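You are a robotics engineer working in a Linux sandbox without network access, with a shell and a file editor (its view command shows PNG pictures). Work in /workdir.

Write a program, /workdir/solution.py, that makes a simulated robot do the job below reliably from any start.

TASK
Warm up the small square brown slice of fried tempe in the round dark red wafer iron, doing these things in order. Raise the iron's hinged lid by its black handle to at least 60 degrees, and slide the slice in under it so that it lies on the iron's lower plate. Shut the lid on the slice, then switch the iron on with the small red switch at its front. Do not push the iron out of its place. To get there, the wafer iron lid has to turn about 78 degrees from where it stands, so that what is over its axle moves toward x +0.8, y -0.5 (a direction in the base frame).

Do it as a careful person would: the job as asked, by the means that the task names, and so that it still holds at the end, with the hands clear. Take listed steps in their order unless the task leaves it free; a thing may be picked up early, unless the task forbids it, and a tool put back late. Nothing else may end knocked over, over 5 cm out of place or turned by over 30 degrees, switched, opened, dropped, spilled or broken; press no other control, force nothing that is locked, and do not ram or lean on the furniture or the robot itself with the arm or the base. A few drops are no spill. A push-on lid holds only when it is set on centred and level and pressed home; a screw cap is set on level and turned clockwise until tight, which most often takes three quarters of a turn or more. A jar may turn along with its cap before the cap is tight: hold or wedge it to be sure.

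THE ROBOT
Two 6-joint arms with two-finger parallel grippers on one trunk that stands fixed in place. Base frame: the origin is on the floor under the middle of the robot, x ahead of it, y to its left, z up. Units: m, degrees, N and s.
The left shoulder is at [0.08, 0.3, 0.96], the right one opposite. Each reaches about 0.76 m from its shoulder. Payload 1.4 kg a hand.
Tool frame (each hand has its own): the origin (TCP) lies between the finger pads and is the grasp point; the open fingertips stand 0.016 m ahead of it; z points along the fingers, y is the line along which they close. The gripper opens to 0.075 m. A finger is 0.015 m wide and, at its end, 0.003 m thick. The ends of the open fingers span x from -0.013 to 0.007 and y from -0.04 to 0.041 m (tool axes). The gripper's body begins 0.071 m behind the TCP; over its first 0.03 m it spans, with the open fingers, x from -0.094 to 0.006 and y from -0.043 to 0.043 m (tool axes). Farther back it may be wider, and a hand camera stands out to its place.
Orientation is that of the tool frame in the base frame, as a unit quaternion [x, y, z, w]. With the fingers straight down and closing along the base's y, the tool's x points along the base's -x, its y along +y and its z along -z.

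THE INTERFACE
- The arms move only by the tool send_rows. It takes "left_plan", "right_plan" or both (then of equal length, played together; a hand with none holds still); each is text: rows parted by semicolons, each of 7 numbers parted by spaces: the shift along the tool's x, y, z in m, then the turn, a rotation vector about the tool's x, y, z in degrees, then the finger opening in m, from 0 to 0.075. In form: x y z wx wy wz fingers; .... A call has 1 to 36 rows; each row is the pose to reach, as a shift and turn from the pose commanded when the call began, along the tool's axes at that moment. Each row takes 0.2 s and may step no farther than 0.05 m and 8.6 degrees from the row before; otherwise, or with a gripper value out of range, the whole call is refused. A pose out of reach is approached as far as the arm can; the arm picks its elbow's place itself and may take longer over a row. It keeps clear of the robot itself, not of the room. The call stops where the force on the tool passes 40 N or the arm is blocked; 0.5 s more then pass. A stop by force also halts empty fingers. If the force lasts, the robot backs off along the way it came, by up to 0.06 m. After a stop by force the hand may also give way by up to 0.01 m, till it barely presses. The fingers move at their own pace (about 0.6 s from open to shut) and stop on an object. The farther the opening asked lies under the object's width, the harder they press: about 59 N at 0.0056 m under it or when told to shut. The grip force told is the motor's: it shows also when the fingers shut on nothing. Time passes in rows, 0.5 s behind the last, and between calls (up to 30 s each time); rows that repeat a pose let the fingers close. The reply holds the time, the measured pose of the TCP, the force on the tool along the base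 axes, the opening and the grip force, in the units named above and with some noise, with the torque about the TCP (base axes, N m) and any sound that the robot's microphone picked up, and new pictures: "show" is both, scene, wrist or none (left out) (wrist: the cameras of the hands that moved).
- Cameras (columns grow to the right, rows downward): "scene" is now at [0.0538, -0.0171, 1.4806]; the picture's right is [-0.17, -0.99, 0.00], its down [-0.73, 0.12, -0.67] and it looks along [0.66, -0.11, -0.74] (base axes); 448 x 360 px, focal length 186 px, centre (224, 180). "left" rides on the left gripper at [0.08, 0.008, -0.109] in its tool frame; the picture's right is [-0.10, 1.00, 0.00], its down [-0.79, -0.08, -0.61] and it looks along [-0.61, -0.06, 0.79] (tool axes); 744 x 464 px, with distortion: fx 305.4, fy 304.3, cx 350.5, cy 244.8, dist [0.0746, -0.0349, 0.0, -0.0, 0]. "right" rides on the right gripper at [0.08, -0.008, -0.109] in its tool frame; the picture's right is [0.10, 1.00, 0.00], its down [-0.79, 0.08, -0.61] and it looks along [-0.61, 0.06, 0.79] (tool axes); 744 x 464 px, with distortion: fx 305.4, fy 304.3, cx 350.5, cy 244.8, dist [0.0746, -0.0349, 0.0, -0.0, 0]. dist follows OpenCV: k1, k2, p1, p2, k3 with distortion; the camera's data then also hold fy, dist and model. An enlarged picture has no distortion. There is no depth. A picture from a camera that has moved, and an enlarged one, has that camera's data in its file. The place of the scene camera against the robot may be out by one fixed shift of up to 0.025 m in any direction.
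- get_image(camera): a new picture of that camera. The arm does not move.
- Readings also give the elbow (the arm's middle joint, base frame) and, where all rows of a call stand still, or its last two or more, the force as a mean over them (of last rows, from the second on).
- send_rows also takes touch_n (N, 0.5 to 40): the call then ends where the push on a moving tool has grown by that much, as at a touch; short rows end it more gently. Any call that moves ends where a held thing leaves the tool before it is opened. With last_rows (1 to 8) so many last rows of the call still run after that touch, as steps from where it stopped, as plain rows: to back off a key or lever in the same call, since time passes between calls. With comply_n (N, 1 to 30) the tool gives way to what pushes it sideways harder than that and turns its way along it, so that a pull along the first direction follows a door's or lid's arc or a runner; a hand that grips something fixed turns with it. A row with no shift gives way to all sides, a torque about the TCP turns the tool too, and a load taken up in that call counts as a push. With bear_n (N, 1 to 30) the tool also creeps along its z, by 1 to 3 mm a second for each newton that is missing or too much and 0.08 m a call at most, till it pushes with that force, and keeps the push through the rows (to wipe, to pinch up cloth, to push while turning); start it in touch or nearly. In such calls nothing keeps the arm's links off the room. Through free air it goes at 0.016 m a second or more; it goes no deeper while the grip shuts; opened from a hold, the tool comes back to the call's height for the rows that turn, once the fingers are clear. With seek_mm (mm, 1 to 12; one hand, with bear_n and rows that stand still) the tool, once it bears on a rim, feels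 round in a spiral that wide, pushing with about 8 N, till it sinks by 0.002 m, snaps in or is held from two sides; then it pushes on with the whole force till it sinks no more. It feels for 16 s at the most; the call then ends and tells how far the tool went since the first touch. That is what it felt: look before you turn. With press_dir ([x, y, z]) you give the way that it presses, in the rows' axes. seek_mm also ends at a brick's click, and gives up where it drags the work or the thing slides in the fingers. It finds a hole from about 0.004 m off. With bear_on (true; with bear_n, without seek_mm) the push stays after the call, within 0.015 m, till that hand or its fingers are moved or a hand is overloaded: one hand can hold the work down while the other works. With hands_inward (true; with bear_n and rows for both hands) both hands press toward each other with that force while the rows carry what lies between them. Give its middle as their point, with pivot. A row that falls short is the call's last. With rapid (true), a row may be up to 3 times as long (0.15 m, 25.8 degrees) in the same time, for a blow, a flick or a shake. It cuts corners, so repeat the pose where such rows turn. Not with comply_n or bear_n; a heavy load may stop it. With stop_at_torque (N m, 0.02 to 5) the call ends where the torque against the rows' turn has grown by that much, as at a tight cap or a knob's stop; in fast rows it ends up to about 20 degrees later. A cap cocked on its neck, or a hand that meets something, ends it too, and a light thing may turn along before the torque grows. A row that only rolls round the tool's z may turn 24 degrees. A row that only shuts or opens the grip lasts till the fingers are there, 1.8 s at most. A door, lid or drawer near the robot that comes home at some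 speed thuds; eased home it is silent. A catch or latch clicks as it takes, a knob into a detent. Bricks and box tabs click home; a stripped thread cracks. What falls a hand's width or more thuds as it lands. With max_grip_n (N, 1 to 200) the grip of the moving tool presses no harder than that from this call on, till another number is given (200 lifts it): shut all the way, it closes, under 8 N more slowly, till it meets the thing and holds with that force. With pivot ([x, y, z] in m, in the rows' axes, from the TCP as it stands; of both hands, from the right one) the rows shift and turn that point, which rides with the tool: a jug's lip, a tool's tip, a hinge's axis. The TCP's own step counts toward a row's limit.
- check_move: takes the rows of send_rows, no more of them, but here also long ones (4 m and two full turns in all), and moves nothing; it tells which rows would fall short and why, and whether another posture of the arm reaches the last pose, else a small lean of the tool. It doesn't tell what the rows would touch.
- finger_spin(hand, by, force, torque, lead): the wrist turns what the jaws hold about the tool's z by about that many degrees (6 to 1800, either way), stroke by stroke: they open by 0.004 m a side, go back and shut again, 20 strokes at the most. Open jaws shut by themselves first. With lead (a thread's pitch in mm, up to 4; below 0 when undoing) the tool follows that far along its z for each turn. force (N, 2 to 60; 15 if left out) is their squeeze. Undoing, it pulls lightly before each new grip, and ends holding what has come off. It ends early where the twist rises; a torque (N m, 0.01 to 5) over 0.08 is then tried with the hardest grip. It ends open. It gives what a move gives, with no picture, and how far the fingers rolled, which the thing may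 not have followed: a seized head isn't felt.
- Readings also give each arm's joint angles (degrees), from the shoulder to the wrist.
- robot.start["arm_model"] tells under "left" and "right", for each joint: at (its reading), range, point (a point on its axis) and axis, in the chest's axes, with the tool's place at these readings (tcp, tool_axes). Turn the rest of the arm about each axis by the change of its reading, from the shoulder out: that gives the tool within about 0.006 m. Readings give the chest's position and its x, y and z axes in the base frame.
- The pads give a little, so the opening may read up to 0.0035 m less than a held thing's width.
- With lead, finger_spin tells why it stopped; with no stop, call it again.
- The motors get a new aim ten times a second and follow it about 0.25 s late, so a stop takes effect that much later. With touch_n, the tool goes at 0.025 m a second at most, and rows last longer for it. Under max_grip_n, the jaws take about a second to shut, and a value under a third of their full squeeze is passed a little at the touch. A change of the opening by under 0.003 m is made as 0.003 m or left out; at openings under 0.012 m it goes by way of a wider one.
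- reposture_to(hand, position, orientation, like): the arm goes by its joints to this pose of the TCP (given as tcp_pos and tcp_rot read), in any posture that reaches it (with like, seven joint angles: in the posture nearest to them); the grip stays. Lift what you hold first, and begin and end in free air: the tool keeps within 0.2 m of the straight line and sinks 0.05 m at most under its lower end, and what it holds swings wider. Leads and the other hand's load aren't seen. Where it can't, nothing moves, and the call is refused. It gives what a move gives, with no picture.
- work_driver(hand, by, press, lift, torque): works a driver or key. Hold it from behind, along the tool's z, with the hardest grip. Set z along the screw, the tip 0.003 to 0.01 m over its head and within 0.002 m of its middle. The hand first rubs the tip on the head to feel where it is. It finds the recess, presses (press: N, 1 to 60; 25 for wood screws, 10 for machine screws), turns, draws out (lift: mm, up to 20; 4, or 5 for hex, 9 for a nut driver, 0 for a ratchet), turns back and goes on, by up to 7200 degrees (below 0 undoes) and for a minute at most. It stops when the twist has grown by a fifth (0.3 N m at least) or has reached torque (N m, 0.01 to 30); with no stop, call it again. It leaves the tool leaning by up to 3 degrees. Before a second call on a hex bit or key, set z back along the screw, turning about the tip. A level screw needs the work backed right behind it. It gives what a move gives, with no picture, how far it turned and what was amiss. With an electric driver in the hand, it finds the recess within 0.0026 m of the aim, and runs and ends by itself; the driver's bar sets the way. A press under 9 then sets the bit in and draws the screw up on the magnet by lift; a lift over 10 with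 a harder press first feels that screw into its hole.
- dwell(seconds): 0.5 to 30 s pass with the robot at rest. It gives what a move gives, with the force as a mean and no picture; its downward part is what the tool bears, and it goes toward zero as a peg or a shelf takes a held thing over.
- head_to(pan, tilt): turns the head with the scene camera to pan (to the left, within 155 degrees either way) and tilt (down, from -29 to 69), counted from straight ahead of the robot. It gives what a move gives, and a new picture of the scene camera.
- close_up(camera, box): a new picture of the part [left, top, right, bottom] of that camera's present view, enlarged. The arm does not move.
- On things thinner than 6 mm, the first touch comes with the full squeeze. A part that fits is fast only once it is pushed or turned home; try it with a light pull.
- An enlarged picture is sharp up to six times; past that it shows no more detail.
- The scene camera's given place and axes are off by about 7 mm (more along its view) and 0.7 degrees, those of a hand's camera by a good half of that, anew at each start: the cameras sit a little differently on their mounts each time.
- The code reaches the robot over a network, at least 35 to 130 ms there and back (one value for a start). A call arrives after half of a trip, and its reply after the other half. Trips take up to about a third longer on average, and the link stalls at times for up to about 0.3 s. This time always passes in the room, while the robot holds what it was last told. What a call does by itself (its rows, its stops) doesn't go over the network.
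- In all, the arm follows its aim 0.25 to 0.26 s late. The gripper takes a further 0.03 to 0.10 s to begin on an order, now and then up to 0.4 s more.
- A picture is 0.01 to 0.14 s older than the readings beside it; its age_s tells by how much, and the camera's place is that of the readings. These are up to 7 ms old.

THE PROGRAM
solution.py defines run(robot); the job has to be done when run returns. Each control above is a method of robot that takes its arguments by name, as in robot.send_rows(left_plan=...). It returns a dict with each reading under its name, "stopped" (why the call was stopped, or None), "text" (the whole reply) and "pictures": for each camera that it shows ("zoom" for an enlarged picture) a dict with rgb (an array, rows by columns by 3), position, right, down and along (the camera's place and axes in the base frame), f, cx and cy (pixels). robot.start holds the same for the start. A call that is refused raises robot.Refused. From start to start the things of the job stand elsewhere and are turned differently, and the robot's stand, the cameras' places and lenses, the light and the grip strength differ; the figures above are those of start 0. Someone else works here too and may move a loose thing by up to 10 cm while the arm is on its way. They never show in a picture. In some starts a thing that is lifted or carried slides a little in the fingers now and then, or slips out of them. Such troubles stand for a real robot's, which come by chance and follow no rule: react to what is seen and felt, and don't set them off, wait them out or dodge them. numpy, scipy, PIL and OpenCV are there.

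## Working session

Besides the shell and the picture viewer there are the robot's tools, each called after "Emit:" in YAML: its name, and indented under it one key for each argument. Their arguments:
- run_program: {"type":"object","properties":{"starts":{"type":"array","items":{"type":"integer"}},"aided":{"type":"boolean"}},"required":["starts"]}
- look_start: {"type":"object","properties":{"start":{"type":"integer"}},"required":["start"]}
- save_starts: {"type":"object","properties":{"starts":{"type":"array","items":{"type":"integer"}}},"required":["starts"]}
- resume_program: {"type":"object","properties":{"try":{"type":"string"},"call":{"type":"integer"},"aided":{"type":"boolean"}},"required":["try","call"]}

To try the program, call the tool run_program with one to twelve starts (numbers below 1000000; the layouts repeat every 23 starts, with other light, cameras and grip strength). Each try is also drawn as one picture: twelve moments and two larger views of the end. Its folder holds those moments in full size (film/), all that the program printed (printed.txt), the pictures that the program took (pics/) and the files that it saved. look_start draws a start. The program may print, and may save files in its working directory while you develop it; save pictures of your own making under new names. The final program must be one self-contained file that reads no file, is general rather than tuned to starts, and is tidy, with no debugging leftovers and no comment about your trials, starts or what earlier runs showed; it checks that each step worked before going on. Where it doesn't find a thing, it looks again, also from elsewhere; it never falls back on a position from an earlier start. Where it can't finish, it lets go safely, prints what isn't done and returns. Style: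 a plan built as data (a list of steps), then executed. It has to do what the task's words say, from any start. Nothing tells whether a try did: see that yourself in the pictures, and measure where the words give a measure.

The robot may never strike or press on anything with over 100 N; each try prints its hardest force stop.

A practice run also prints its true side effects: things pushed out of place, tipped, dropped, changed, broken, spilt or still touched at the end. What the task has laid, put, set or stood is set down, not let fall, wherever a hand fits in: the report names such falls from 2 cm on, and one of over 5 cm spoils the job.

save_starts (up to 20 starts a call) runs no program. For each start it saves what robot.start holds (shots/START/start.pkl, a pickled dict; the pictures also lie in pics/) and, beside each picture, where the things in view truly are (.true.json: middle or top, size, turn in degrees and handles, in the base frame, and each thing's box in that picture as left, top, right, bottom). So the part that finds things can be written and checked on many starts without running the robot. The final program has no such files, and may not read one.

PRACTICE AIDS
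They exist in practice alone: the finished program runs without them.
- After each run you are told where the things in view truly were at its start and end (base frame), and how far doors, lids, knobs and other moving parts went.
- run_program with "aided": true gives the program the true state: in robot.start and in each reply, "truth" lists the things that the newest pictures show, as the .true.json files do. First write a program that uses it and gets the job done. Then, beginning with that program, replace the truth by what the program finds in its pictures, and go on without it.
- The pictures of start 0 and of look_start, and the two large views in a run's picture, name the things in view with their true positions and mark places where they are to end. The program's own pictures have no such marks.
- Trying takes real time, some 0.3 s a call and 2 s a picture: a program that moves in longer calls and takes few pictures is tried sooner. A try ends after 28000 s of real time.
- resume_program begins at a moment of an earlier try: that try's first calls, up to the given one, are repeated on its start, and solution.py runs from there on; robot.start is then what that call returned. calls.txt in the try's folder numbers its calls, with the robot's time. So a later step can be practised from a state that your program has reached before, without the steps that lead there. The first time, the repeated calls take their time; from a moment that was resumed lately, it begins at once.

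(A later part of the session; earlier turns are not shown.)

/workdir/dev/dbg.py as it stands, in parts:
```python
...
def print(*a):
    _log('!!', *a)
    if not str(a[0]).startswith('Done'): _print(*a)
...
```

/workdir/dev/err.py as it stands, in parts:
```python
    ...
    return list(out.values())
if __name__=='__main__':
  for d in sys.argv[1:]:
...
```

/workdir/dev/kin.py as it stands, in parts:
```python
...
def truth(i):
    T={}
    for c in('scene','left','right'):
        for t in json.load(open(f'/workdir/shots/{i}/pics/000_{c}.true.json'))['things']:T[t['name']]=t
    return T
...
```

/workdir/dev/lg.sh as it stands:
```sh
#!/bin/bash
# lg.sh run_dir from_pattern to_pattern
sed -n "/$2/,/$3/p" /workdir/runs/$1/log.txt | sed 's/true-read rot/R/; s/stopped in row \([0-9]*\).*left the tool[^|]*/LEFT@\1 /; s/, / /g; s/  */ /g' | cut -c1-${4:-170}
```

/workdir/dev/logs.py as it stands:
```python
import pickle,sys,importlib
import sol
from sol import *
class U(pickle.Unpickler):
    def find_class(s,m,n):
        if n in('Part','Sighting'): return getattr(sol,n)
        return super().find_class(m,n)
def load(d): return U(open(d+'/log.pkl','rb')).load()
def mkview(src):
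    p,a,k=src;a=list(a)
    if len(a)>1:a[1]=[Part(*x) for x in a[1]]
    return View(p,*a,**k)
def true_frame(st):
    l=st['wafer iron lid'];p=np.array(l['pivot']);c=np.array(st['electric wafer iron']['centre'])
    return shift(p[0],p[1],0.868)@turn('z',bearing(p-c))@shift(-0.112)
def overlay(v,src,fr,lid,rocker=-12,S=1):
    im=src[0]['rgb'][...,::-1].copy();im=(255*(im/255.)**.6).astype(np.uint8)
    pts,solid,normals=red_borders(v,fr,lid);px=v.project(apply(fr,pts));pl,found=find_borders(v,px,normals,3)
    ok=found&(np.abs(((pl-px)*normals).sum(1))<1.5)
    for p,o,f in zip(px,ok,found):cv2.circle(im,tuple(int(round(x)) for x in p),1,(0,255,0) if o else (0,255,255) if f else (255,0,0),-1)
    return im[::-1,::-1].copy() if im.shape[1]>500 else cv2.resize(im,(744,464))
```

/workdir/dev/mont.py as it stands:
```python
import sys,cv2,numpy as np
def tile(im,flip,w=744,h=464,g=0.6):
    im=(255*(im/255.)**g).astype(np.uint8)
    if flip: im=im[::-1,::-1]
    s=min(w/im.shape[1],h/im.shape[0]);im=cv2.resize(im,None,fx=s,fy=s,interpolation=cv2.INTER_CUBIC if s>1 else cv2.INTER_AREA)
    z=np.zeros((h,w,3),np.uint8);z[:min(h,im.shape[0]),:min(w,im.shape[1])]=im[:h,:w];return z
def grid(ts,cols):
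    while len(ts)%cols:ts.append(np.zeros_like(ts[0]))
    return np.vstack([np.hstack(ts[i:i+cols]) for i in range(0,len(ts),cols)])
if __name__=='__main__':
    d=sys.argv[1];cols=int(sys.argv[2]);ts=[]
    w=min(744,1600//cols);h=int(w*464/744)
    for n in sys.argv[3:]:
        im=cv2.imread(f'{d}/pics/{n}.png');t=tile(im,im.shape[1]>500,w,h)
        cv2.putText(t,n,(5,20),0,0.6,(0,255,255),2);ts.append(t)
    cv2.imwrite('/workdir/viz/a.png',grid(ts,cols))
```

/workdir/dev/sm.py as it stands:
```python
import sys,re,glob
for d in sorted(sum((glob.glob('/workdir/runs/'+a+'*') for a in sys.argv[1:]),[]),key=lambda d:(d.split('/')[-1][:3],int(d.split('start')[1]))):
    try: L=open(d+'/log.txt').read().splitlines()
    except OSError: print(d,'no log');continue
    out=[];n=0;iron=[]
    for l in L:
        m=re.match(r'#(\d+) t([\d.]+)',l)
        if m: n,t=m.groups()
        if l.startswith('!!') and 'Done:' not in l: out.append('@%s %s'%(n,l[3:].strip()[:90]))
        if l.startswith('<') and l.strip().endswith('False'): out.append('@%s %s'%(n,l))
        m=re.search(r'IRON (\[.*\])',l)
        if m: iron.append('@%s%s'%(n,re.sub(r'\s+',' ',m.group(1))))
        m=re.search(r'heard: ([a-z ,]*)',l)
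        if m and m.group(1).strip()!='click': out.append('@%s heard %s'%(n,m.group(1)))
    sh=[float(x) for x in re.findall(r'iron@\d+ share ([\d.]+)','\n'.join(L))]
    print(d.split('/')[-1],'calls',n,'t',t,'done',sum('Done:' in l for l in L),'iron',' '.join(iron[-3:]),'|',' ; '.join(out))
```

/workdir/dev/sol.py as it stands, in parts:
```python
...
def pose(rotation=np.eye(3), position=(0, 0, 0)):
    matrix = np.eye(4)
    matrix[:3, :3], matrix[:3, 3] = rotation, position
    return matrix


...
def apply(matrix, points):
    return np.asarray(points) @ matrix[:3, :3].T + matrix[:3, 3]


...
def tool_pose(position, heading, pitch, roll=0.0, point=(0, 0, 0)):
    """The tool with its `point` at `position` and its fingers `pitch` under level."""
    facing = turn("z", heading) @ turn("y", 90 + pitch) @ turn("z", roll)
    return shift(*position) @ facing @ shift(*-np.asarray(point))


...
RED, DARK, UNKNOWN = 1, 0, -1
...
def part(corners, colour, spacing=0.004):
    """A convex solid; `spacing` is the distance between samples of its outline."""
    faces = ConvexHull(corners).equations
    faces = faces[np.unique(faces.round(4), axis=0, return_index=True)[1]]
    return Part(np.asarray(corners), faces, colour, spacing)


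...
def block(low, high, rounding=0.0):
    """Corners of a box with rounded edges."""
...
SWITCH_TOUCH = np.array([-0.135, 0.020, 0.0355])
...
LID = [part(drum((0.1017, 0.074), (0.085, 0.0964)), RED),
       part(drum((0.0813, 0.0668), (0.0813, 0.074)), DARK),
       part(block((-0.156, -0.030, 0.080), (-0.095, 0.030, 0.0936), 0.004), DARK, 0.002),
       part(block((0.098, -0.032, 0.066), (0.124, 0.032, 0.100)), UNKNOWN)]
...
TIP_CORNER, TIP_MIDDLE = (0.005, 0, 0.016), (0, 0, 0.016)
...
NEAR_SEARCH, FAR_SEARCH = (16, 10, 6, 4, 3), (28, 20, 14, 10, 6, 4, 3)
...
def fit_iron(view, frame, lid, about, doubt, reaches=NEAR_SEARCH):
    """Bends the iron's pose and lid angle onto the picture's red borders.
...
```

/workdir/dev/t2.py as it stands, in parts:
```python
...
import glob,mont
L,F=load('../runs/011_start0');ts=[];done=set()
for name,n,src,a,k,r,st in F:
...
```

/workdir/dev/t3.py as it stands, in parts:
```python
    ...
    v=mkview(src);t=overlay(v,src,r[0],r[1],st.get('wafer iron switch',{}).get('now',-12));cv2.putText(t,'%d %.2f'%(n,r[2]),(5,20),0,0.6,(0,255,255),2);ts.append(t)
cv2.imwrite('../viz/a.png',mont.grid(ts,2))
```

```bash
cd /workdir/dev; python3 sm.py 014; ./lg.sh 014_start104 '< lid_is_open' '< slice_is_on' | grep -v get_image | sed 's/|lid.* sl /sl /; s/ R \[.*//' | cut -c1-150; ./lg.sh 014_start106 '< lid_is_open' '< slice_is_on' | grep -v 'get_image\|iron@' | sed 's/|lid.* sl /sl /; s/ R \[.*//' | cut -c1-150
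```

```text
014_start101 calls 79 t 126.5 done 7 iron  | 
014_start102 calls 76 t 121.3 done 7 iron @19[0 0 0 1] @50[0 0 0 0] | 
014_start103 calls 77 t 120.6 done 7 iron @55[0 1 0 0] | 
014_start104 calls 90 t 150.5 done 7 iron  | @30 the slice is no longer where it was ; @72 heard thud  
014_start105 calls 75 t 124.3 done 7 iron @50[-1 0 0 -1] @71[ 0 0 0 -1] | 
014_start106 calls 97 t 152.6 done 7 iron  | @79 < iron_is_on False
014_start107 calls 75 t 127.8 done 7 iron @53[0 1 0 0] @71[0 0 0 0] | 
014_start108 calls 77 t 123.0 done 7 iron @51[0 1 0 0] @54[ 0 2 0 -1] | 
014_start110 calls 78 t 123.5 done 7 iron @55[0 1 0 0] | 
014_start112 calls 78 t 123.2 done 7 iron @74[ 0 0 0 -1] | 
< lid_is_open True
!! Done: raise the lid.
 slice@25 [-119.1 160.7 6. ] -> (array([-101.3 174.1 -19.2]) 28 1.25) err [ 14.8 12. -25.2] yaw -0
 slice@25 [152.8 379.8 6. ] -> None 
< find_slice 
#26 t43.2 l n11 [0.4872 0.0265 1.0215] F [-3.2 1.5 -1.5] o 0.0751 0.0 q [31 26 70 43 83 -8] sl [0.551 -0.014 0.874]
 iron@27 share 0.87 n 285 lid 73.9 tcp [-192.2 156.6 152.5] moved [10.5 -3.6 -9.7]
 iron@27 share 0.86 n 281 lid 73.9 tcp [-192.3 156.4 152.2] moved [40.3 44.3 -4.8]
 iron@27 share 0.87 n 286 lid 73.9 tcp [-192.1 156.7 152.6] moved [-18.7 -37.4 -3.8]
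 slice@27 [-116.4 161.5 6. ] -> (array([-114.1 161. 3.7]) 30 0.54) err [ 2. -1.1 -2.3] yaw 1
< choose_grasp (np.float64(27.678765589191812) np.float64(46.0) 0.065)
#28 t47.1 l n8 [0.501 -0.0051 0.9433] F [-4.1 3.2 -1.2] o 0.0651 0.0 q [ 39 33 77 30 109 26] sl [0.551 -0.014 0.874]
 slice@29 [-116.4 161.5 6. ] -> (array([-113.5 163.4 6.7]) 29 0.44) err [2.6 1.2 0.7] yaw 1
#30 t49.0 l n5 [0.5301 -0.0109 0.9121] F [-4.7 3.5 -0.7] o 0.0651 0.0 q [ 37 41 72 27 109 25] sl [0.492 -0.006 0.874]
 slice@31 [-113.5 163.4 6.7] -> (array([-148.2 144.7 -2.1]) 126 1.34) err [20.4 10.6 -8.1] yaw -83
!! the slice is no longer where it was
#32 t50.8 l n3 [0.5304 -0.0111 0.9126] F [-5.0 4.2 -1.5] o 0.0751 0.0 q [ 37 41 72 27 109 24] sl [0.492 -0.006 0.874]
#33 t52.2 l n4 [0.488 -0.0058 0.9566] F [7.6 -6.2 1.6] o 0.0751 0.0 q [ 40 31 78 32 110 26] sl [0.492 -0.006 0.874]
#34 t55.4 l n13 [0.3624 0.2999 1.0627] F [2.0 -1.1 2.6] o 0.0751 0.1 q [ 0 -23 113 45 90 0] sl [0.492 -0.006 0.874]
 iron@35 share 0.94 n 561 lid 74.9 tcp [-0.2 -0.2 0.3] moved [-0.2 -0.2 0.3]
 slice@37 [-170.7 133.3 6. ] -> (array([-159.2 142.3 -13.8]) 29 1.2) err [ 9.4 8.3 -19.8] yaw -1
 slice@37 [152.7 379.3 6. ] -> None 
< find_slice 
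#38 t59.9 l n10 [0.4241 0.0587 0.992] F [-3.2 2.6 -2.3] o 0.0751 0.1 q [31 10 97 34 81 -7] sl [0.492 -0.006 0.874]
 iron@39 share 0.90 n 294 lid 74.1 tcp [-263.9 147.7 125.3] moved [-1.9 0.1 1.4]
 iron@39 share 0.06 n 26 lid 75.0 tcp [-260.8 -35.1 226.2] moved [-8.5 -2.3 -9.1]
 iron@39 share 0.90 n 292 lid 74.1 tcp [-263.8 147.9 125.3] moved [-35.3 -48.6 1.5]
 slice@39 [-168. 134.3 6. ] -> (array([-168.2 134.3 5.6]) 31 0.53) err [ 0.4 0.2 -0.4] yaw 2
< choose_grasp (np.float64(29.965322408277927) np.float64(46.0) 0.065)
#40 t63.1 l n8 [0.4465 -0.0002 0.9413] F [-4.0 4.3 -1.0] o 0.0651 0.1 q [ 43 24 92 27 114 31] sl [0.492 -0.006 0.874]
 slice@41 [-168. 134.3 6. ] -> (array([-168.9 135.7 8.7]) 30 0.44) err [-0.3 1.6 2.7] yaw 0
#42 t64.7 l n4 [0.4717 -0.0031 0.9108] F [-3.5 2.9 -0.3] o 0.0651 0.0 q [ 41 30 89 23 113 30] sl [0.492 -0.006 0.874]
 slice@43 [-168.9 135.7 8.7] -> (array([-168.4 136.7 8.1]) 32 0.57) err [0.2 2.7 2.1] yaw 2
#44 t66.7 l n6 [0.4894 -0.0057 0.8877] F [-5.2 3.2 -0.2] o 0.0651 0.1 q [ 40 35 87 20 112 29] sl [0.492 -0.006 0.874]
 slice@45 [-168.4 136.7 8.1] -> (array([-165.2 138.2 7. ]) 32 0.66) err [3.4 4.1 1. ] yaw 3
#46 t68.1 l n3 [0.4908 -0.0073 0.8866] F [-1.4 0.2 1.4] o 0.0651 0.1 q [ 40 35 87 19 112 29] sl [0.492 -0.006 0.874]
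 slice@47 [-165.2 138.2 7. ] -> (array([-165.7 138. 7.3]) 32 0.57) err [2.9 3.9 1.3] yaw 2
< home_in 
#48 t72.4 l n3 [0.4922 -0.0081 0.8875] F [-2.3 0.9 0.6] o 0.0263 6.5 q [ 40 35 87 19 112 29] sl [0.492 -0.008 0.874]
#49 t73.6 l n3 [0.4922 -0.0081 0.8875] F [-2.3 1.5 0.7] o 0.0263 6.6 q [ 40 35 87 19 112 29] sl [0.492 -0.008 0.874]
#50 t75.1 l n4 [0.4889 -0.0052 0.8913] F [-0.3 0.4 -2.6] o 0.0263 6.0 q [ 40 35 86 22 112 29] sl [0.488 -0.006 0.877]
< pick_slice 
#51 t78.6 l n4 [0.4877 -0.0061 0.9601] F [3.9 -2.7 -1.7] o 0.0263 5.6 q [ 40 33 72 39 112 29] sl [0.488 -0.005 0.945]
#52 t81.0 l n9 [0.4473 -0.1002 0.9665] F [2.4 -2.4 0.4] o 0.0263 6.5 q [45 27 90 8 89 2] sl [0.451 -0.101 0.952]
 iron@53 share 0.81 n 234 lid 74.4 tcp [-149.9 32.7 96. ] moved [ 3.7 2.9 -1.9]
#54 t85.2 l n8 [0.5156 -0.1765 0.9736] F [-6.7 7.5 -1.9] o 0.0263 6.5 q [46 53 46 24 89 2] sl [0.52 -0.178 0.959]
 iron@55 share 0.78 n 120 lid 74.4 tcp [-50.6 12.1 99.8] moved [ 0.2 1.9 -2. ]
#56 t88.7 l n3 [0.5253 -0.1896 0.9666] F [-2.3 4.0 -0.5] o 0.0263 6.4 q [46 63 27 34 89 3] sl [0.53 -0.191 0.951]
 iron@57 share 0.81 n 112 lid 74.4 tcp [-33.9 7.4 92.7] moved [1.9 0.2 0.2]
#58 t93.1 l n5 [0.526 -0.1919 0.9468] F [6.8 -5.9 3.8] o 0.0263 5.3 q [46 61 37 26 90 3] sl [0.53 -0.193 0.932]
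< set_down 
#59 t94.5 l n3 [0.5252 -0.1913 0.9428] F [4.2 -3.4 0.6] o 0.0485 0.0 q [46 61 38 25 90 3] sl [0.53 -0.192 0.931]
#60 t96.5 l n7 [0.4893 -0.1523 0.9787] F [5.5 -5.4 0.7] o 0.0485 0.0 q [46 43 60 22 90 3] sl [0.53 -0.192 0.931]
 iron@61 share 0.72 n 139 lid 73.8 tcp [-83.7 15.2 106.3] moved [ 0.5 -1.2 1. ]
 slice@61 [-24.6 4.5 63. ] -> (array([-14.1 2.3 60. ]) 170 0.46) err [14.8 -3.2 -3. ] yaw -0
< place_slice 
#62 t98.4 l n4 [0.4513 -0.1108 1.0236] F [4.1 -3.8 0.6] o 0.0485 0.1 q [46 28 76 22 90 3] sl [0.53 -0.192 0.931]
#63 t102.1 l n15 [0.3635 0.3005 1.0583] F [0.8 -1.1 -3.4] o 0.0485 0.0 q [ 0 -22 113 45 90 0] sl [0.53 -0.192 0.931]
< load_slice 
< slice_is_on_plate True
< lid_is_open True
!! Done: raise the lid.
 slice@23 [-114.6 166.8 6. ] -> (array([-110.4 171.6 -0.8]) 32 0.79) err [ 1.3 2.8 -6.8] yaw 1
< find_slice 
#24 t40.2 l n7 [0.4717 0.209 1.0041] F [-4.1 1.0 -2.1] o 0.075 0.1 q [11 6 99 34 84 -9] sl [0.551 0.162 0.874]
 slice@25 [-113.1 169. 6. ] -> (array([-110.2 169.1 3.6]) 31 0.47) err [ 1.5 0.3 -2.4] yaw -0
< choose_grasp (np.float64(31.20267237738515) np.float64(46.0) 0.065)
#26 t43.8 l n6 [0.5041 0.1572 0.9516] F [-0.9 0.0 1.7] o 0.0651 0.0 q [ 21 15 104 18 103 15] sl [0.551 0.162 0.874]
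 slice@27 [-113.1 169. 6. ] -> (array([-112. 171.7 3.4]) 31 0.42) err [-0.3 2.9 -2.6] yaw -0
#28 t45.5 l n5 [0.5313 0.1597 0.9131] F [-4.8 0.8 -0.4] o 0.0651 0.0 q [ 20 23 101 13 102 14] sl [0.551 0.162 0.874]
 slice@29 [-112. 171.7 3.4] -> (array([-112. 174.3 2.9]) 32 0.52) err [-0.3 5.5 -3.1] yaw 1
#30 t47.5 l n6 [0.5504 0.1614 0.8884] F [-4.8 0.4 -0.6] o 0.0651 0.1 q [ 18 28 99 9 102 13] sl [0.551 0.162 0.874]
 slice@31 [-112. 174.3 2.9] -> (array([-109.5 176.3 2.1]) 33 0.69) err [ 2.2 7.5 -3.9] yaw 1
< home_in 
#32 t50.9 l n3 [0.5516 0.1603 0.8896] F [-3.3 2.0 1.0] o 0.0298 2.7 q [ 19 28 99 9 102 13] sl [0.551 0.16 0.874]
#33 t52.1 l n3 [0.5517 0.1603 0.8896] F [-3.3 1.2 0.0] o 0.0298 2.4 q [ 19 28 99 9 102 13] sl [0.551 0.16 0.874]
#34 t53.5 l n4 [0.5496 0.1616 0.8953] F [0.9 -1.4 -2.9] o 0.0298 2.7 q [ 18 28 97 12 102 13] sl [0.548 0.161 0.879]
< pick_slice 
#35 t54.9 l n4 [0.5467 0.1628 0.9689] F [-1.1 -0.2 -3.4] o 0.0298 1.9 q [ 18 24 85 30 102 13] sl [0.545 0.162 0.953]
#36 t57.8 l n11 [0.4534 0.0291 0.9729] F [6.1 -3.8 1.3] o 0.0298 2.4 q [34 16 97 23 90 1] sl [0.454 0.032 0.955]
#38 t60.4 l n8 [0.5353 -0.0273 0.9805] F [-6.1 3.5 -2.0] o 0.0298 2.1 q [34 37 66 30 90 1] sl [0.536 -0.025 0.962]
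#40 t62.2 l n4 [0.5547 -0.0389 0.9727] F [-6.8 3.9 -2.5] o 0.0298 2.6 q [34 45 53 36 89 0] sl [0.554 -0.038 0.955]
#42 t64.2 l n5 [0.5576 -0.0388 0.949] F [-7.0 4.1 -0.8] o 0.0298 2.4 q [34 46 57 32 89 0] sl [0.556 -0.038 0.931]
< set_down 
#43 t66.5 l n3 [0.5569 -0.0397 0.9499] F [-0.7 -0.3 -0.2] o 0.0519 0.0 q [34 46 57 32 89 0] sl [0.556 -0.038 0.931]
#44 t68.5 l n7 [0.5248 -0.0161 0.9991] F [4.9 -3.8 0.3] o 0.0519 0.0 q [34 35 63 36 89 0] sl [0.556 -0.038 0.931]
 slice@45 [ 0. 0. 63.] -> (array([-3.5 -1.5 59.7]) 179 0.35) err [ 2.3 -0.5 -3.3] yaw 1
< place_slice 
#46 t70.3 l n4 [0.4842 0.0114 1.0502] F [4.9 -4.1 3.1] o 0.0519 0.0 q [34 24 69 42 89 0] sl [0.556 -0.038 0.931]
#47 t73.1 l n11 [0.3621 0.3 1.0609] F [1.7 -0.9 2.0] o 0.0519 0.0 q [ 0 -23 114 44 90 0] sl [0.556 -0.038 0.931]
< load_slice 
< slice_is_on_plate True
```

```bash
cd /workdir/dev; ./lg.sh 014_start104 '< slice_is_on' '< shut_lid' | grep -v get_image | sed 's/ sl \[[^]]*\]//; s/ R \[.*//' | cut -c1-150; ./lg.sh 014_start106 '< lid_is_shut' '< iron_is_on True' | grep -v 'get_image' | sed 's/ sl \[[^]]*\]//; s/|lid [^ ]*//; s/ o 0.0 [^ ]*//' | cut -c1-150
```

```text
< slice_is_on_plate True
!! Done: lay the slice on the plate.
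#64 t105.7 r n3 [0.5856 -0.2642 1.1957] F [-0.5 -0.4 0.0] o 0.0159 5.4 q [-13 19 80 -12 22 -12] |lid 76.0 sw -12.0
#65 t106.9 r n3 [0.5856 -0.2642 1.1957] F [-0.6 -0.1 -0.4] o 0.0159 5.8 q [-13 19 80 -12 22 -12] |lid 76.0 sw -12.0
< take_handle 
#66 t112.7 r n24 [0.4257 -0.1435 0.9999] F [-5.4 -3.0 3.9] o 0.02 9.0 q [ 17 -8 158 -50 62 -86] |lid 8.3 sw -12.0
#67 t113.9 r n3 [0.4257 -0.1434 0.9994] F [-3.8 -2.2 3.5] o 0.02 9.0 q [ 17 -8 158 -50 62 -86] |lid 8.2 sw -12.0
 iron@68 share 0.74 n 90 lid 8.9 tcp [-134.8 -13.1 124.7] moved [ 2.1 -3.4 0.8]
#69 t116.1 r n6 [0.422 -0.1401 0.9674] F [-4.1 -2.9 2.1] o 0.0204 10.3 q [ 19 4 163 -69 65 -93] |lid 0.8 sw -12.0
#70 t117.3 r n3 [0.422 -0.1401 0.9674] F [-4.5 -2.5 1.1] o 0.0204 9.9 q [ 19 4 163 -69 65 -93] |lid 0.8 sw -12.0
 iron@71 share 0.78 n 75 lid 0.9 tcp [-140.5 -11.2 88.7] moved [-0.9 1.8 -3.7]
#72 t119.4 r n3 [0.4219 -0.1402 0.9676] F [0.4 -0.6 -0.4] o 0.0503 0.0 q [ 19 4 163 -69 65 -93] heard: thud |lid 0.2 sw -12.0
#73 t120.9 r n4 [0.3787 -0.189 0.9777] F [2.8 1.6 -4.9] o 0.0503 0.1 q [ 9 -19 172 -52 55 -96] |lid 0.2 sw -12.0
#74 t125.6 r n20 [0.3584 -0.2999 1.0579] F [-1.7 0.5 -2.1] o 0.0503 0.1 q [ 0 -24 115 44 90 0] |lid 0.2 sw -12.0
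< clear_right 
< shut_lid 
< lid_is_shut True
!! Done: shut the lid.
#60 t100.6 l n17 [0.3837 0.1052 1.0] F [-1.2 3.2 1.1] q [ 38 -18 157 -33 90 -90]  sw -12.0
#61 t102.0 l n4 [0.3973 0.0943 0.9531] F [-1.6 -0.2 2.3] q [ 38 -1 160 -53 90 -90]  sw -12.0
 iron@62 share 0.78 n 228 lid -0.1 tcp [-206.3 33.1 78.5] moved [2.6 0.8 0.5] R [1.5 2.2 1.8] pos [ 3.3 -1.1 -6.6]
 iron@62 share 0.78 n 229 lid -0.1 tcp [-206.3 33. 78.4] moved [ 4.2 33. 0.7] R [1.5 2.2 1.8] pos [ 3.3 -1.3 -6.7]
 iron@62 share 0.78 n 228 lid -0.1 tcp [-206.4 33.3 78.6] moved [ 4.5 -15.7 -0.7] R [1.5 2.2 1.7] pos [ 3.3 -0.9 -6.5]
#63 t105.1 l n5 [0.4125 0.0766 0.9274] F [-1.1 1.8 1.5] q [ 39 11 156 -61 92 -90]  sw -12.0
 iron@64 share 0.70 n 210 lid -0.3 tcp [-182.3 26.3 53.2] moved [2.7 0.8 2.1] R [3.5 2.9 1.1] pos [ 5.3 -1.5 -6.2]
 switch@64 False
#65 t107.1 l n5 [0.4302 0.0629 0.922] F [-0.6 2.8 2.2] q [ 39 18 151 -66 92 -89]  sw -12.0
 iron@66 share 0.63 n 158 lid -0.5 tcp [-159.7 23.9 45.7] moved [ 0.8 0.4 -0.2] R [1.9 2.9 0.9] pos [ 5.9 -1.3 -8.3]
 iron@66 share 0.63 n 158 lid -0.5 tcp [-159.7 23.9 45.7] moved [ 0.8 0.4 -0.2] R [1.9 2.9 0.9] pos [ 5.9 -1.3 -8.3]
 switch@66 False
#67 t109.0 l n3 [0.4303 0.061 0.9183] F [-0.6 2.3 2.2] q [ 40 19 151 -67 93 -89]  sw -12.0
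 iron@68 share 0.64 n 156 lid -0.5 tcp [-158.2 22.4 41.8] moved [ 0.6 0.1 -0.2] R [1.8 3. 0.7] pos [ 6.3 -1.4 -8.5]
 iron@68 share 0.64 n 156 lid -0.5 tcp [-158.2 22.4 41.8] moved [ 0.6 0.1 -0.2] R [1.8 3. 0.7] pos [ 6.3 -1.4 -8.5]
 switch@68 False
#69 t110.8 l n3 [0.4303 0.061 0.9185] F [-0.1 1.0 -0.6] q [ 40 19 151 -67 93 -89]  sw -12.0
 iron@70 share 0.67 n 163 lid -0.5 tcp [-158. 22.4 41.7] moved [ 0.2 -0.1 -0.2] R [1.9 2.9 0.8] pos [ 6.4 -1.6 -8.8]
 iron@70 share 0.67 n 164 lid -0.5 tcp [-158.1 22.4 41.6] moved [ 0.1 -0.1 -0.4] R [1.7 2.8 0.9] pos [ 6.3 -1.6 -8.9]
 switch@70 False
#71 t112.9 l n3 [0.4302 0.0612 0.9187] F [0.4 0.0 -2.5] q [ 40 19 151 -66 93 -89]  sw -12.0
 iron@72 share 0.65 n 158 lid -0.5 tcp [-158.6 22.3 41.8] moved [-0.2 -0.2 -0.1] R [1.8 2.8 0.8] pos [ 6. -1.6 -8.9]
 iron@72 share 0.65 n 159 lid -0.5 tcp [-158.7 22.4 41.8] moved [-0.3 -0.1 -0. ] R [1.8 2.8 0.8] pos [ 6. -1.4 -8.9]
 switch@72 False
#73 t114.8 l n3 [0.4302 0.061 0.9207] F [0.0 0.5 -2.5] q [ 40 19 151 -66 93 -89]  sw -12.0
 iron@74 share 0.64 n 156 lid -0.6 tcp [-158.2 21.9 44. ] moved [ 0.3 -0.4 0.2] R [1.9 3. 0.7] pos [ 6.1 -1.9 -8.7]
 iron@74 share 0.64 n 156 lid -0.6 tcp [-158.2 21.9 44. ] moved [ 0.3 -0.4 0.2] R [1.9 3. 0.7] pos [ 6.1 -1.9 -8.7]
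 switch@74 False
< home_in 
#75 t116.8 l n3 [0.4351 0.0574 0.9244] F [-1.0 1.5 1.4] q [ 40 19 150 -64 93 -89]  sw -12.0
#76 t118.4 l n5 [0.4072 0.0781 0.9299] F [3.1 -0.9 -1.6] q [ 40 11 157 -64 94 -89]  sw -12.0
 iron@77 share 0.66 n 204 lid -0.2 tcp [-187.7 25.1 54.4] moved [-1.4 0.1 -0.3] R [1.8 2.6 1.3] pos [ 5.4 -1.3 -7.5]
 iron@77 share 0.66 n 204 lid -0.2 tcp [-187.7 25.1 54.4] moved [-1.4 0.1 -0.3] R [1.8 2.6 1.3] pos [ 5.4 -1.3 -7.5]
 switch@77 False
#78 t120.8 l n4 [0.3524 0.1163 0.9514] F [4.4 -1.8 -3.9] q [ 42 -10 170 -56 96 -89]  sw -12.0
#79 t125.5 l n20 [0.36 0.3009 1.0595] F [-0.3 -0.1 -2.3] q [ 0 -24 114 44 90 0]  sw -12.0
< switch_on 
< iron_is_on False
#80 t126.9 l n3 [0.36 0.301 1.0595] F [-1.2 -1.5 -1.7] o 0.0221 0.0 q [ 0 -24 114 44 90 0]  sw -12.0
 iron@81 share 0.94 n 246 lid -0.4 tcp [-0.1 0.1 0. ] moved [-0.1 0.1 0. ] R [0.1 0.1 0.5] pos [ -7.2 -11.8 -9.7]
#82 t131.5 l n17 [0.376 0.1026 0.9987] F [1.4 -2.3 1.0] q [ 40 -18 159 -36 94 -88]  sw -12.0
#83 t132.9 l n4 [0.3874 0.0921 0.9514] F [-0.6 -1.7 3.2] q [ 40 0 162 -57 93 -89]  sw -12.0
 iron@84 share 0.78 n 229 lid -0.1 tcp [-214. 26.4 77.2] moved [-2.8 -0.3 -0.7] R [1.5 2.1 1.7] pos [ 3.2 -0.8 -6.2]
 iron@84 share 0.78 n 228 lid -0.1 tcp [-213.9 26.3 77.2] moved [-6.9 14.5 -4.1] R [1.5 2.1 1.7] pos [ 3.2 -1. -6.2]
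 iron@84 share 0.78 n 228 lid -0.1 tcp [-214.1 26.5 77.3] moved [ 1.3 -13.9 -2.2] R [1.5 2.1 1.6] pos [ 3.1 -0.7 -6.1]
#85 t135.7 l n5 [0.4109 0.0757 0.9257] F [-2.6 0.6 1.8] q [ 40 12 156 -63 92 -89]  sw -12.0
 iron@86 share 0.70 n 194 lid -0.3 tcp [-183.2 23.4 50.4] moved [ 2.8 -1.1 0.5] R [1.4 2.8 1.1] pos [ 4.7 -2.6 -7.3]
 iron@86 share 0.70 n 194 lid -0.3 tcp [-183.2 23.4 50.4] moved [ 2.8 -1.1 0.5] R [1.4 2.8 1.1] pos [ 4.7 -2.6 -7.3]
 switch@86 False
#87 t137.8 l n5 [0.4308 0.0621 0.9218] F [-2.3 2.9 1.3] q [ 40 18 151 -63 93 -90]  sw -12.0
 iron@88 share 0.64 n 159 lid -0.5 tcp [-158.6 21.1 45. ] moved [ 0.7 -0.7 -0.5] R [1.4 2.7 0.8] pos [ 4.8 -3.5 -8.8]
 iron@88 share 0.64 n 159 lid -0.5 tcp [-158.6 21.1 45. ] moved [ 0.7 -0.7 -0.5] R [1.4 2.7 0.8] pos [ 4.8 -3.5 -8.8]
 switch@88 False
< home_in 
#89 t139.9 l n3 [0.4368 0.0581 0.9209] F [-2.3 1.8 2.2] q [ 39 19 149 -63 93 -90]  sw -12.0
#90 t141.0 l n2 [0.438 0.0571 0.9206] F [-3.0 2.1 2.9] q [ 39 19 149 -63 93 -90]  sw -11.7
#91 t142.0 l n2 [0.4383 0.0571 0.9205] F [-5.3 3.8 3.8] q [ 39 20 149 -64 93 -90]  sw -11.5
#92 t143.0 l n2 [0.4385 0.0571 0.9204] F [-8.9 4.8 3.6] q [ 39 20 149 -64 93 -90]  sw -11.0
#93 t144.0 l n2 [0.4425 0.0544 0.9226] F [-5.5 2.8 4.1] q [ 39 20 148 -64 93 -90] heard: click  sw 12.0
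#94 t145.8 l n6 [0.4092 0.0796 0.9267] F [2.7 -0.9 -1.7] q [ 40 12 157 -64 93 -90]  sw 12.0
 iron@95 share 0.57 n 167 lid -0.5 tcp [-185.5 26.9 50.2] moved [ 0.4 1.6 -0.8] R [1.2 2.5 0.9] pos [ 7.6 -1.5 -8.5]
 iron@95 share 0.57 n 166 lid -0.5 tcp [-185.5 26.9 50.2] moved [ 0.4 1.6 -0.8] R [1.2 2.5 0.9] pos [ 7.6 -1.5 -8.5]
 switch@95 True
#96 t147.8 l n4 [0.3558 0.1191 0.9482] F [3.0 -3.1 -2.1] q [ 41 -10 170 -56 94 -89]  sw 12.0
#97 t152.6 l n20 [0.359 0.3012 1.0571] F [-3.1 -1.9 -2.1] q [ 0 -24 115 44 90 0]  sw 12.0
< switch_on 
 iron@98 share 0.85 n 223 lid -0.3 tcp [-0.1 0.1 0. ] moved [-0.1 0.1 0. ] R [0.2 0.1 0.1] pos [ -6.8 -11.9 -9.6]
< watch_iron 
< lid_is_shut True
< iron_is_on True
```

```bash
cd /workdir/dev; cat > st.py <<'E'
from logs import *
import glob,re
np.set_printoptions(precision=0,suppress=True,linewidth=220)
for d in sorted(sum((glob.glob('/workdir/runs/'+a+'*') for a in sys.argv[1:]),[])):
    L,F=load(d);cal={n:k for n,_,k,_ in L};rep={n:r for n,_,_,r in L}
    off=[ '%.2f'%r[1] for name,n,src,a,k,r,st in F if name=='camera_offset']
    best={}
    for name,n,src,a,k,r,st in F:
        if name=='fit_iron' and cal[n].get('camera') in('left','right'):
            if n not in best or best[n][0]<r[2]: best[n]=(r[2],r[3],norm(apply(inv(r[0]),a[2])-apply(inv(a[0]),a[2]))*1000,cal[n]['camera'][0],a[3][0]>0.02,r[0])
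    s=' '.join('%s%.0f/%d'%(b[3].upper() if b[4] else b[3],b[0]*100,b[1])+('' if b[4] or b[2]<4 else '(%.0f)'%b[2]) for n,b in best.items())
    c=[n for n in rep if 'click' in str(rep[n].get('heard'))]
    sw=''
    if c:
        n=c[0];fr=best[max(m for m in best if m<n)][5];R=rep[n-1];tool=pose(Rotation.from_quat(R['left_tcp_rot']).as_matrix(),R['left_tcp_pos'])
        sw='tip %s F %.0f steps %d'%((apply(inv(fr)@tool,TIP_MIDDLE)-SWITCH_TOUCH)*1000,np.array(R['left_ft_force'])@-fr[:3,0],n-max(m for m in best if m<n))
    print(d.split('start')[1],','.join(off),s,sw)
E
python3 st.py 013 014; python3 -c "
import kin
for n,t in kin.truth(0).items(): print(n,t.get('size'))"
```

```text
0 0.97,0.90 R89/192 r81/86(5) L82/227 l80/183(8) l86/135 l85/106 l83/148 r76/90(8) r79/70(4) L81/228 l77/224 l62/136 l51/141 tip [1. 0. 1.] F 8 steps 5
17 0.93,0.97 R92/207 r81/87 L86/232 l81/184(12) l77/104(6) l78/94(6) l76/102(5) r75/91(7) r85/79 r77/75 L77/234 l73/212(5) l59/144 l50/143 tip [ 1. -0.  4.] F 6 steps 4
19 0.93,0.90 R92/216 r78/94(15) L86/193 l78/196(6) l87/121 l84/99 l85/122 r79/96(11) r84/81(6) L81/219 l72/209 l52/124 l49/140 tip [0. 0. 3.] F 9 steps 4
3 0.69,0.90 R94/229 r77/89(5) L88/287 l78/194(6) l84/113(4) l77/83(6) l85/140(5) r82/93(6) r82/75 r76/71 L79/223 l72/210 l58/141 l59/174 tip [ 0. -1.  6.] F 8 steps 3
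7 0.76,0.90 R97/242 r78/90 L83/278 l81/206(6) l74/98(4) l82/89 l79/107 r78/91(7) r80/75(4) r81/79 L83/214 l64/181 l55/129 l60/140 l53/139 tip [1. 0. 1.] F 7 steps 5
8 0.97,0.90 R90/243 r65/80 L81/210 l83/189(8) l88/149(5) l87/127 l86/154 r70/92(6) r68/71(4) L82/226 l79/228 l64/154 l60/167 tip [ 0. -1.  2.] F 7 steps 4
101 0.93,0.93 R94/237 r77/92(12) L89/279 l91/245 l86/147 l87/131 l86/177 r84/98(5) r83/84(4) r84/81 L78/232 l81/251 l66/180 l54/172 tip [ 1.  1. -2.] F 9 steps 6
102 0.93,0.97 R91/200 r74/86(6) L82/288 l83/186(5) l77/108 l82/92 l81/129 r84/102(6) r81/79(5) L80/231 l67/181 l57/139 l59/145 l53/150 tip [ 1. -0.  4.] F 5 steps 4
103 0.90,0.93 R93/224 r70/83 L85/219 l76/208(6) l83/126 l83/114(5) l84/159 r73/80(7) r72/63 L76/240 l71/222 l56/159 l46/148 tip [-0. -1. -1.] F 7 steps 5
104 0.83,0.93 R89/221 r73/89(6) L87/286 L90/294 l81/234(5) l78/120 l81/112 l72/139 r74/90(4) r78/75(4) L81/242 l67/194 l60/147 l54/147 tip [ 1. -2.  4.] F 9 steps 4
105 0.93,1.00 R83/189 r85/90 L90/303 l83/255(8) l77/118(5) l81/74(14) l84/176(12) r73/78(4) r68/63 L84/241 l78/228 l70/168 l68/197 tip [ 1. -3.  5.] F 11 steps 5
106 0.97,0.97 R90/211 r73/87(9) L82/291 l85/198 l79/116 l76/94 l78/124 r77/92 r76/75 L78/229 l70/210 l63/158 l64/156 l67/164 l65/159 l64/156 l66/204 L78/229 l70/194 l64/159 l57/167 tip [ 1. -1.  3.] F 10 steps 5
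107 0.97,0.93 R89/185 r70/84(6) L90/228 l82/189(8) l87/139 l83/118 l80/148 r75/85(7) r79/68 L76/217 l77/224 l66/153 l53/160 tip [1. 0. 3.] F 10 steps 5
108 1.00,0.72 R91/221 r74/93(8) L90/251 l86/189(9) l89/140 l89/114 l85/151 r73/94(5) r72/68 L83/226 l76/214 l62/145 l62/164 tip [1. 0. 2.] F 13 steps 6
110 0.93,1.00 R94/233 r76/96(10) L87/272 l76/182(5) l82/123 l86/118 l84/154 r79/95 r82/79 L79/227 l73/220 l53/129 l51/145 tip [ 1. -0. -0.] F 9 steps 6
112 0.97,0.93 R93/230 r72/85(7) L88/261 l79/183(5) l85/140 l89/137 l87/160 r76/91(6) r83/81(5) r80/72 L83/237 l81/248 l71/166 l59/169 tip [-0.  1.  1.] F 8 steps 5
wafer iron lid None
fried tempe slice [0.037, 0.034, 0.012]
wafer iron switch None
batter jug [0.121, 0.084, 0.1]
sauce bowl [0.14, 0.133, 0.057]
electric wafer iron [0.208, 0.253, 0.067]
enamel milk cup [0.111, 0.074, 0.075]
```

```bash
cd /workdir/dev; grep -n "iron@\(3[0-9]\|4[0-9]\) " ../runs/014_start105/log.txt | cut -c1-170; grep "iron@[67]" ../runs/014_start103/log.txt | cut -c1-60; python3 - <<'E'
from logs import *
import mont
ts=[]
for d,w in(('014_start105',38),('014_start105',40),('014_start105',42),('014_start103',74),('014_start103',67),('013_start8',15)):
    L,F=load('../runs/'+d)
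    ns=sorted({f[1] for f in F if f[0]=='fit_iron'},key=lambda n:abs(n-w));w=ns[0]
    c=[f for f in F if f[0]=='fit_iron' and f[1]==w];name,n,src,a,k,r,st=max(c,key=lambda f:f[5][2])
    v=mkview(src);t=overlay(v,src,r[0],r[1]);cv2.putText(t,'%s %d %.2f'%(d,n,r[2]),(5,20),0,0.6,(0,255,255),2);ts.append(t)
cv2.imwrite('../viz/a.png',mont.grid(ts,2))
E
```

```text
56:    iron@37 share 0.83 n 255 lid 72.0 tcp [-133.1   29.4  103.7] moved [-5.9 -3.2 -4.8] true-read rot [-4.  -0.6  2.3] pos [-11.6  -4.9  13.1]
58:    iron@39 share 0.77 n 118 lid 72.9 tcp [-31.4   0.7  98.4] moved [ 0.5 -2.4 -4.9] true-read rot [-5.2 -1.4  1.8] pos [-14.3  -5.6   8.6]
60:    iron@41 share 0.81 n 74 lid 72.8 tcp [-0.5  9.8 86.4] moved [10.2  7.6 -6.2] true-read rot [-4.2 -1.3  4.7] pos [-2.7 -3.1  1.7]
65:    iron@45 share 0.84 n 176 lid 73.8 tcp [-65.    8.5 116.7] moved [-9.9 -3.3  5.6] true-read rot [-5.1 -1.6  1.8] pos [-13.6  -4.6   8.4]
    iron@61 share 0.94 n 280 lid -0.3 tcp [ 0.7 -0.2 -0.5] m
    iron@64 share 0.75 n 239 lid -0.1 tcp [-207.    28.2   7
    iron@64 share 0.76 n 240 lid -0.1 tcp [-207.    28.2   7
    iron@64 share 0.75 n 238 lid -0.1 tcp [-207.    28.3   7
    iron@66 share 0.71 n 222 lid -0.4 tcp [-185.7   25.5   5
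    iron@68 share 0.56 n 157 lid -0.4 tcp [-159.4   21.5   4
    iron@68 share 0.56 n 159 lid -0.4 tcp [-159.2   21.2   4
    iron@75 share 0.45 n 147 lid -0.4 tcp [-186.1   24.6   4
    iron@75 share 0.46 n 148 lid -0.4 tcp [-186.    24.6   4
    iron@78 share 0.90 n 267 lid -0.2 tcp [ 0.  0. -0.] move
```

View /workdir/viz/a.png

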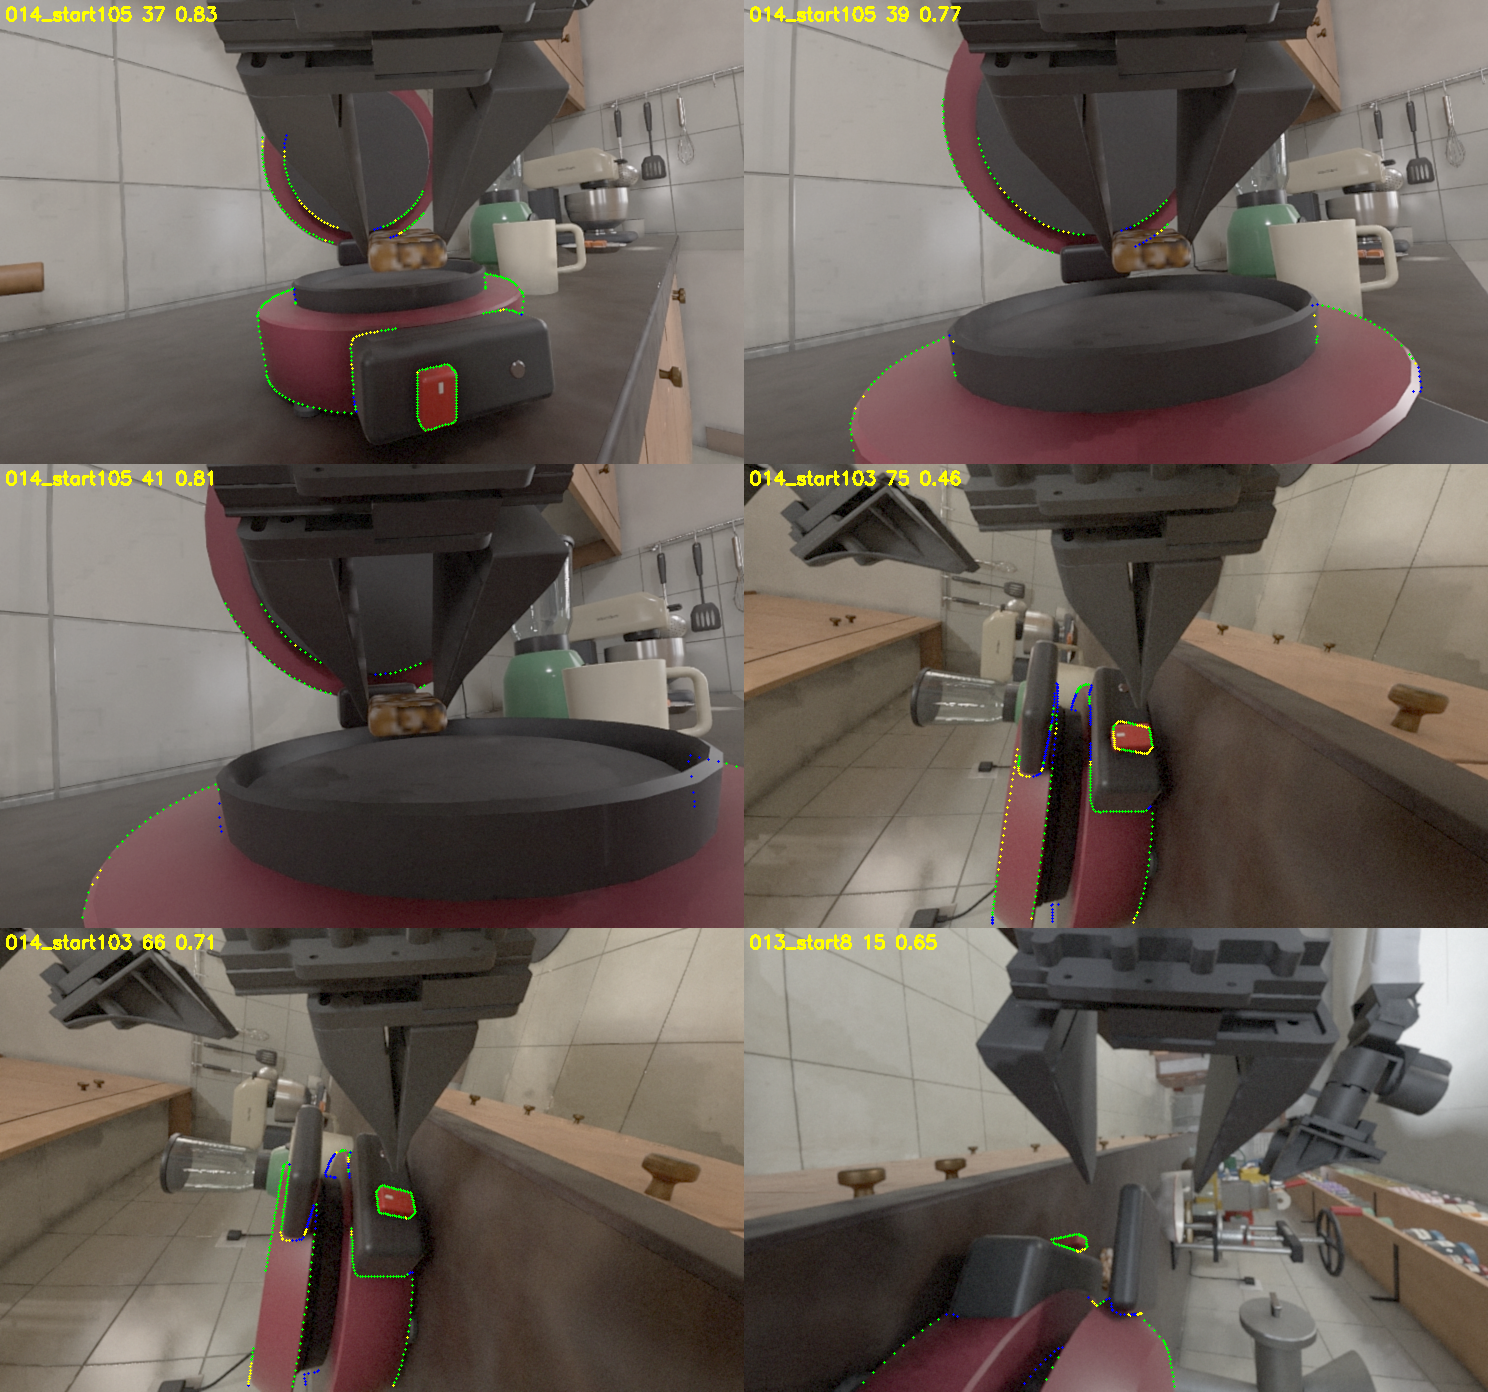

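```bash
cd /workdir/dev; cat > t4.py <<'E'
from logs import *
import glob,inspect,mont
from multiprocessing import Pool
np.set_printoptions(precision=1,suppress=True,linewidth=220)
src_rb=inspect.getsource(sol.red_borders);LID0=list(sol.LID)
def variant(v):
    sol.LID[:]=LID0+([part(block((-0.110,-0.034,0.073),(-0.090,0.034,0.084)),UNKNOWN)] if 'n' in v else [])
    exec(src_rb.replace('0.985','0.88' if 'd' in v else '0.985'),sol.__dict__)
def one(d):
    L,F=load(d);cal={n:k for n,_,k,_ in L};out=[];seen=set()
    for name,n,src,a,k,r,st in F:
        if name!='fit_iron' or cal[n].get('camera') not in('left','right') or a[3][0]>0.02 or n in seen: continue
        seen.add(n);v=mkview(src);tcp=apply(inv(r[0]),a[2]);h=cal[n]['camera']
        kind='handle' if h=='right' else 'switch' if tcp[2]<0.07 and tcp[0]<-0.14 else 'far' if tcp[0]<-0.1 else 'plate'
        row=[]
        for var in('','n','d','nd'):
            variant(var);s=max((sol.fit_iron(v,*a[:4],R) for R in(NEAR_SEARCH,FAR_SEARCH)),key=lambda s:s.share)
            row.append((s.share,*(apply(inv(s.frame),a[2])-apply(inv(a[0]),a[2]))*1000))
        out.append((kind,row))
    return out
if __name__=='__main__':
    R=sum(Pool(8).map(one,sorted(glob.glob('../runs/01[34]*'))),[])
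    for kind in('handle','far','plate','switch'):
        A=np.array([r for k,r in R if k==kind]);print(kind,len(A))
        for i,var in enumerate(('-','n','d','nd')): print('  ',var,'share min %.2f mean %.2f'%(A[:,i,0].min(),A[:,i,0].mean()),'moved mean',A[:,i,1:].mean(0),'sd',A[:,i,1:].std(0),'max',np.abs(A[:,i,1:]).max(0))
E
nproc; time OMP_NUM_THREADS=1 python3 t4.py
```

```text
2
handle 53
   - share min 0.65 mean 0.77 moved mean [ 0.9 -0.7 -0.5] sd [3.  3.9 2.7] max [9.6 9.2 7.8]
   n share min 0.72 mean 0.81 moved mean [ 0.7 -0.5 -0.6] sd [2.9 3.9 2.7] max [9.1 9.7 7.7]
   d share min 0.57 mean 0.69 moved mean [ 1.4 -1.7  0. ] sd [3.  3.9 2.5] max [10.5  9.1  7.6]
   nd share min 0.64 mean 0.74 moved mean [ 1.4 -1.6 -0.1] sd [3.2 4.1 2.6] max [11.2  9.8  7.2]
far 16
   - share min 0.76 mean 0.81 moved mean [-0.  2. -4.] sd [3.6 2.9 2. ] max [7.9 8.  7.7]
   n share min 0.76 mean 0.81 moved mean [-0.  2. -4.] sd [3.6 2.9 2. ] max [7.9 8.  7.7]
   d share min 0.77 mean 0.83 moved mean [-0.4  2.  -4.9] sd [3.7 2.9 2. ] max [7.5 7.7 8.7]
   nd share min 0.77 mean 0.83 moved mean [-0.4  2.  -4.9] sd [3.7 2.9 2. ] max [7.5 7.7 8.7]
plate 48
   - share min 0.72 mean 0.83 moved mean [-0.6 -0.6 -0.6] sd [2.8 1.8 1.9] max [10.2  7.6  6.2]
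   n share min 0.72 mean 0.83 moved mean [-0.6 -0.6 -0.6] sd [2.8 1.8 1.9] max [10.2  7.6  6.2]
   d share min 0.72 mean 0.82 moved mean [-0.2 -0.7 -0.3] sd [3.1 2.  1.9] max [14.1  9.7  6.8]
   nd share min 0.72 mean 0.82 moved mean [-0.2 -0.7 -0.3] sd [3.1 2.  1.9] max [14.1  9.7  6.8]
switch 57
   - share min 0.46 mean 0.63 moved mean [0.9 0.4 0.2] sd [0.9 1.3 1.5] max [2.8 3.3 3.8]
   n share min 0.53 mean 0.69 moved mean [0.9 0.4 0.5] sd [0.8 1.3 1.4] max [2.7 3.3 3.8]
   d share min 0.47 mean 0.61 moved mean [0.1 0.5 0.3] sd [1.  1.2 1.4] max [2.5 3.3 3.5]
   nd share min 0.53 mean 0.65 moved mean [0.  0.5 0.5] sd [0.9 1.2 1.3] max [2.4 3.3 3.5]
real	3m30.465s
user	6m47.571s
sys	0m1.949s
```

```bash
cd /workdir/dev; grep -n "click" ../runs/014_start108/log.txt | cut -c1-60; sed -n 70,76p ../runs/014_start108/calls.txt | cut -c1-120; cat > ../solution.py <<'E'
import numpy as np
def run(robot):
    for i in range(12):
        d=0.003
        r=robot.send_rows(left_plan=f"0 {-0.31*d} {0.95*d} 0 0 0 0; 0 {-0.31*d} {0.95*d} 0 0 0 0; 0 {-0.31*d} {0.95*d} 0 0 0 0", show="scene")
        t=[x for x in r['truth'] if x['name']=='electric wafer iron']
        print(r['left_tcp_pos'],r['left_ft_force'],t and (t[0]['centre'],t[0]['yaw']))
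E
python3 -c "
from sol import *
print(tool_pose((0,0,0),0,18,90).round(2))"
```

```text
112:#73 t114.5 l n2 [0.4117, -0.0439, 0.9325] F [-6.0, 5.3, 
70 111.5 s send_rows
71 112.5 s send_rows
72 113.5 s send_rows
73 114.5 s send_rows
74 116.3 s send_rows
75 116.3 s get_image
76 118.3 s send_rows
[[-0.    0.31  0.95  0.  ]
 [ 1.    0.    0.    0.  ]
 [-0.    0.95 -0.31  0.  ]
 [ 0.    0.    0.    1.  ]]
```

```bash
cd /workdir; sed -i 's/{-0.31\*d}/{0.31*d}/g' solution.py
```

```text
(no output)
```

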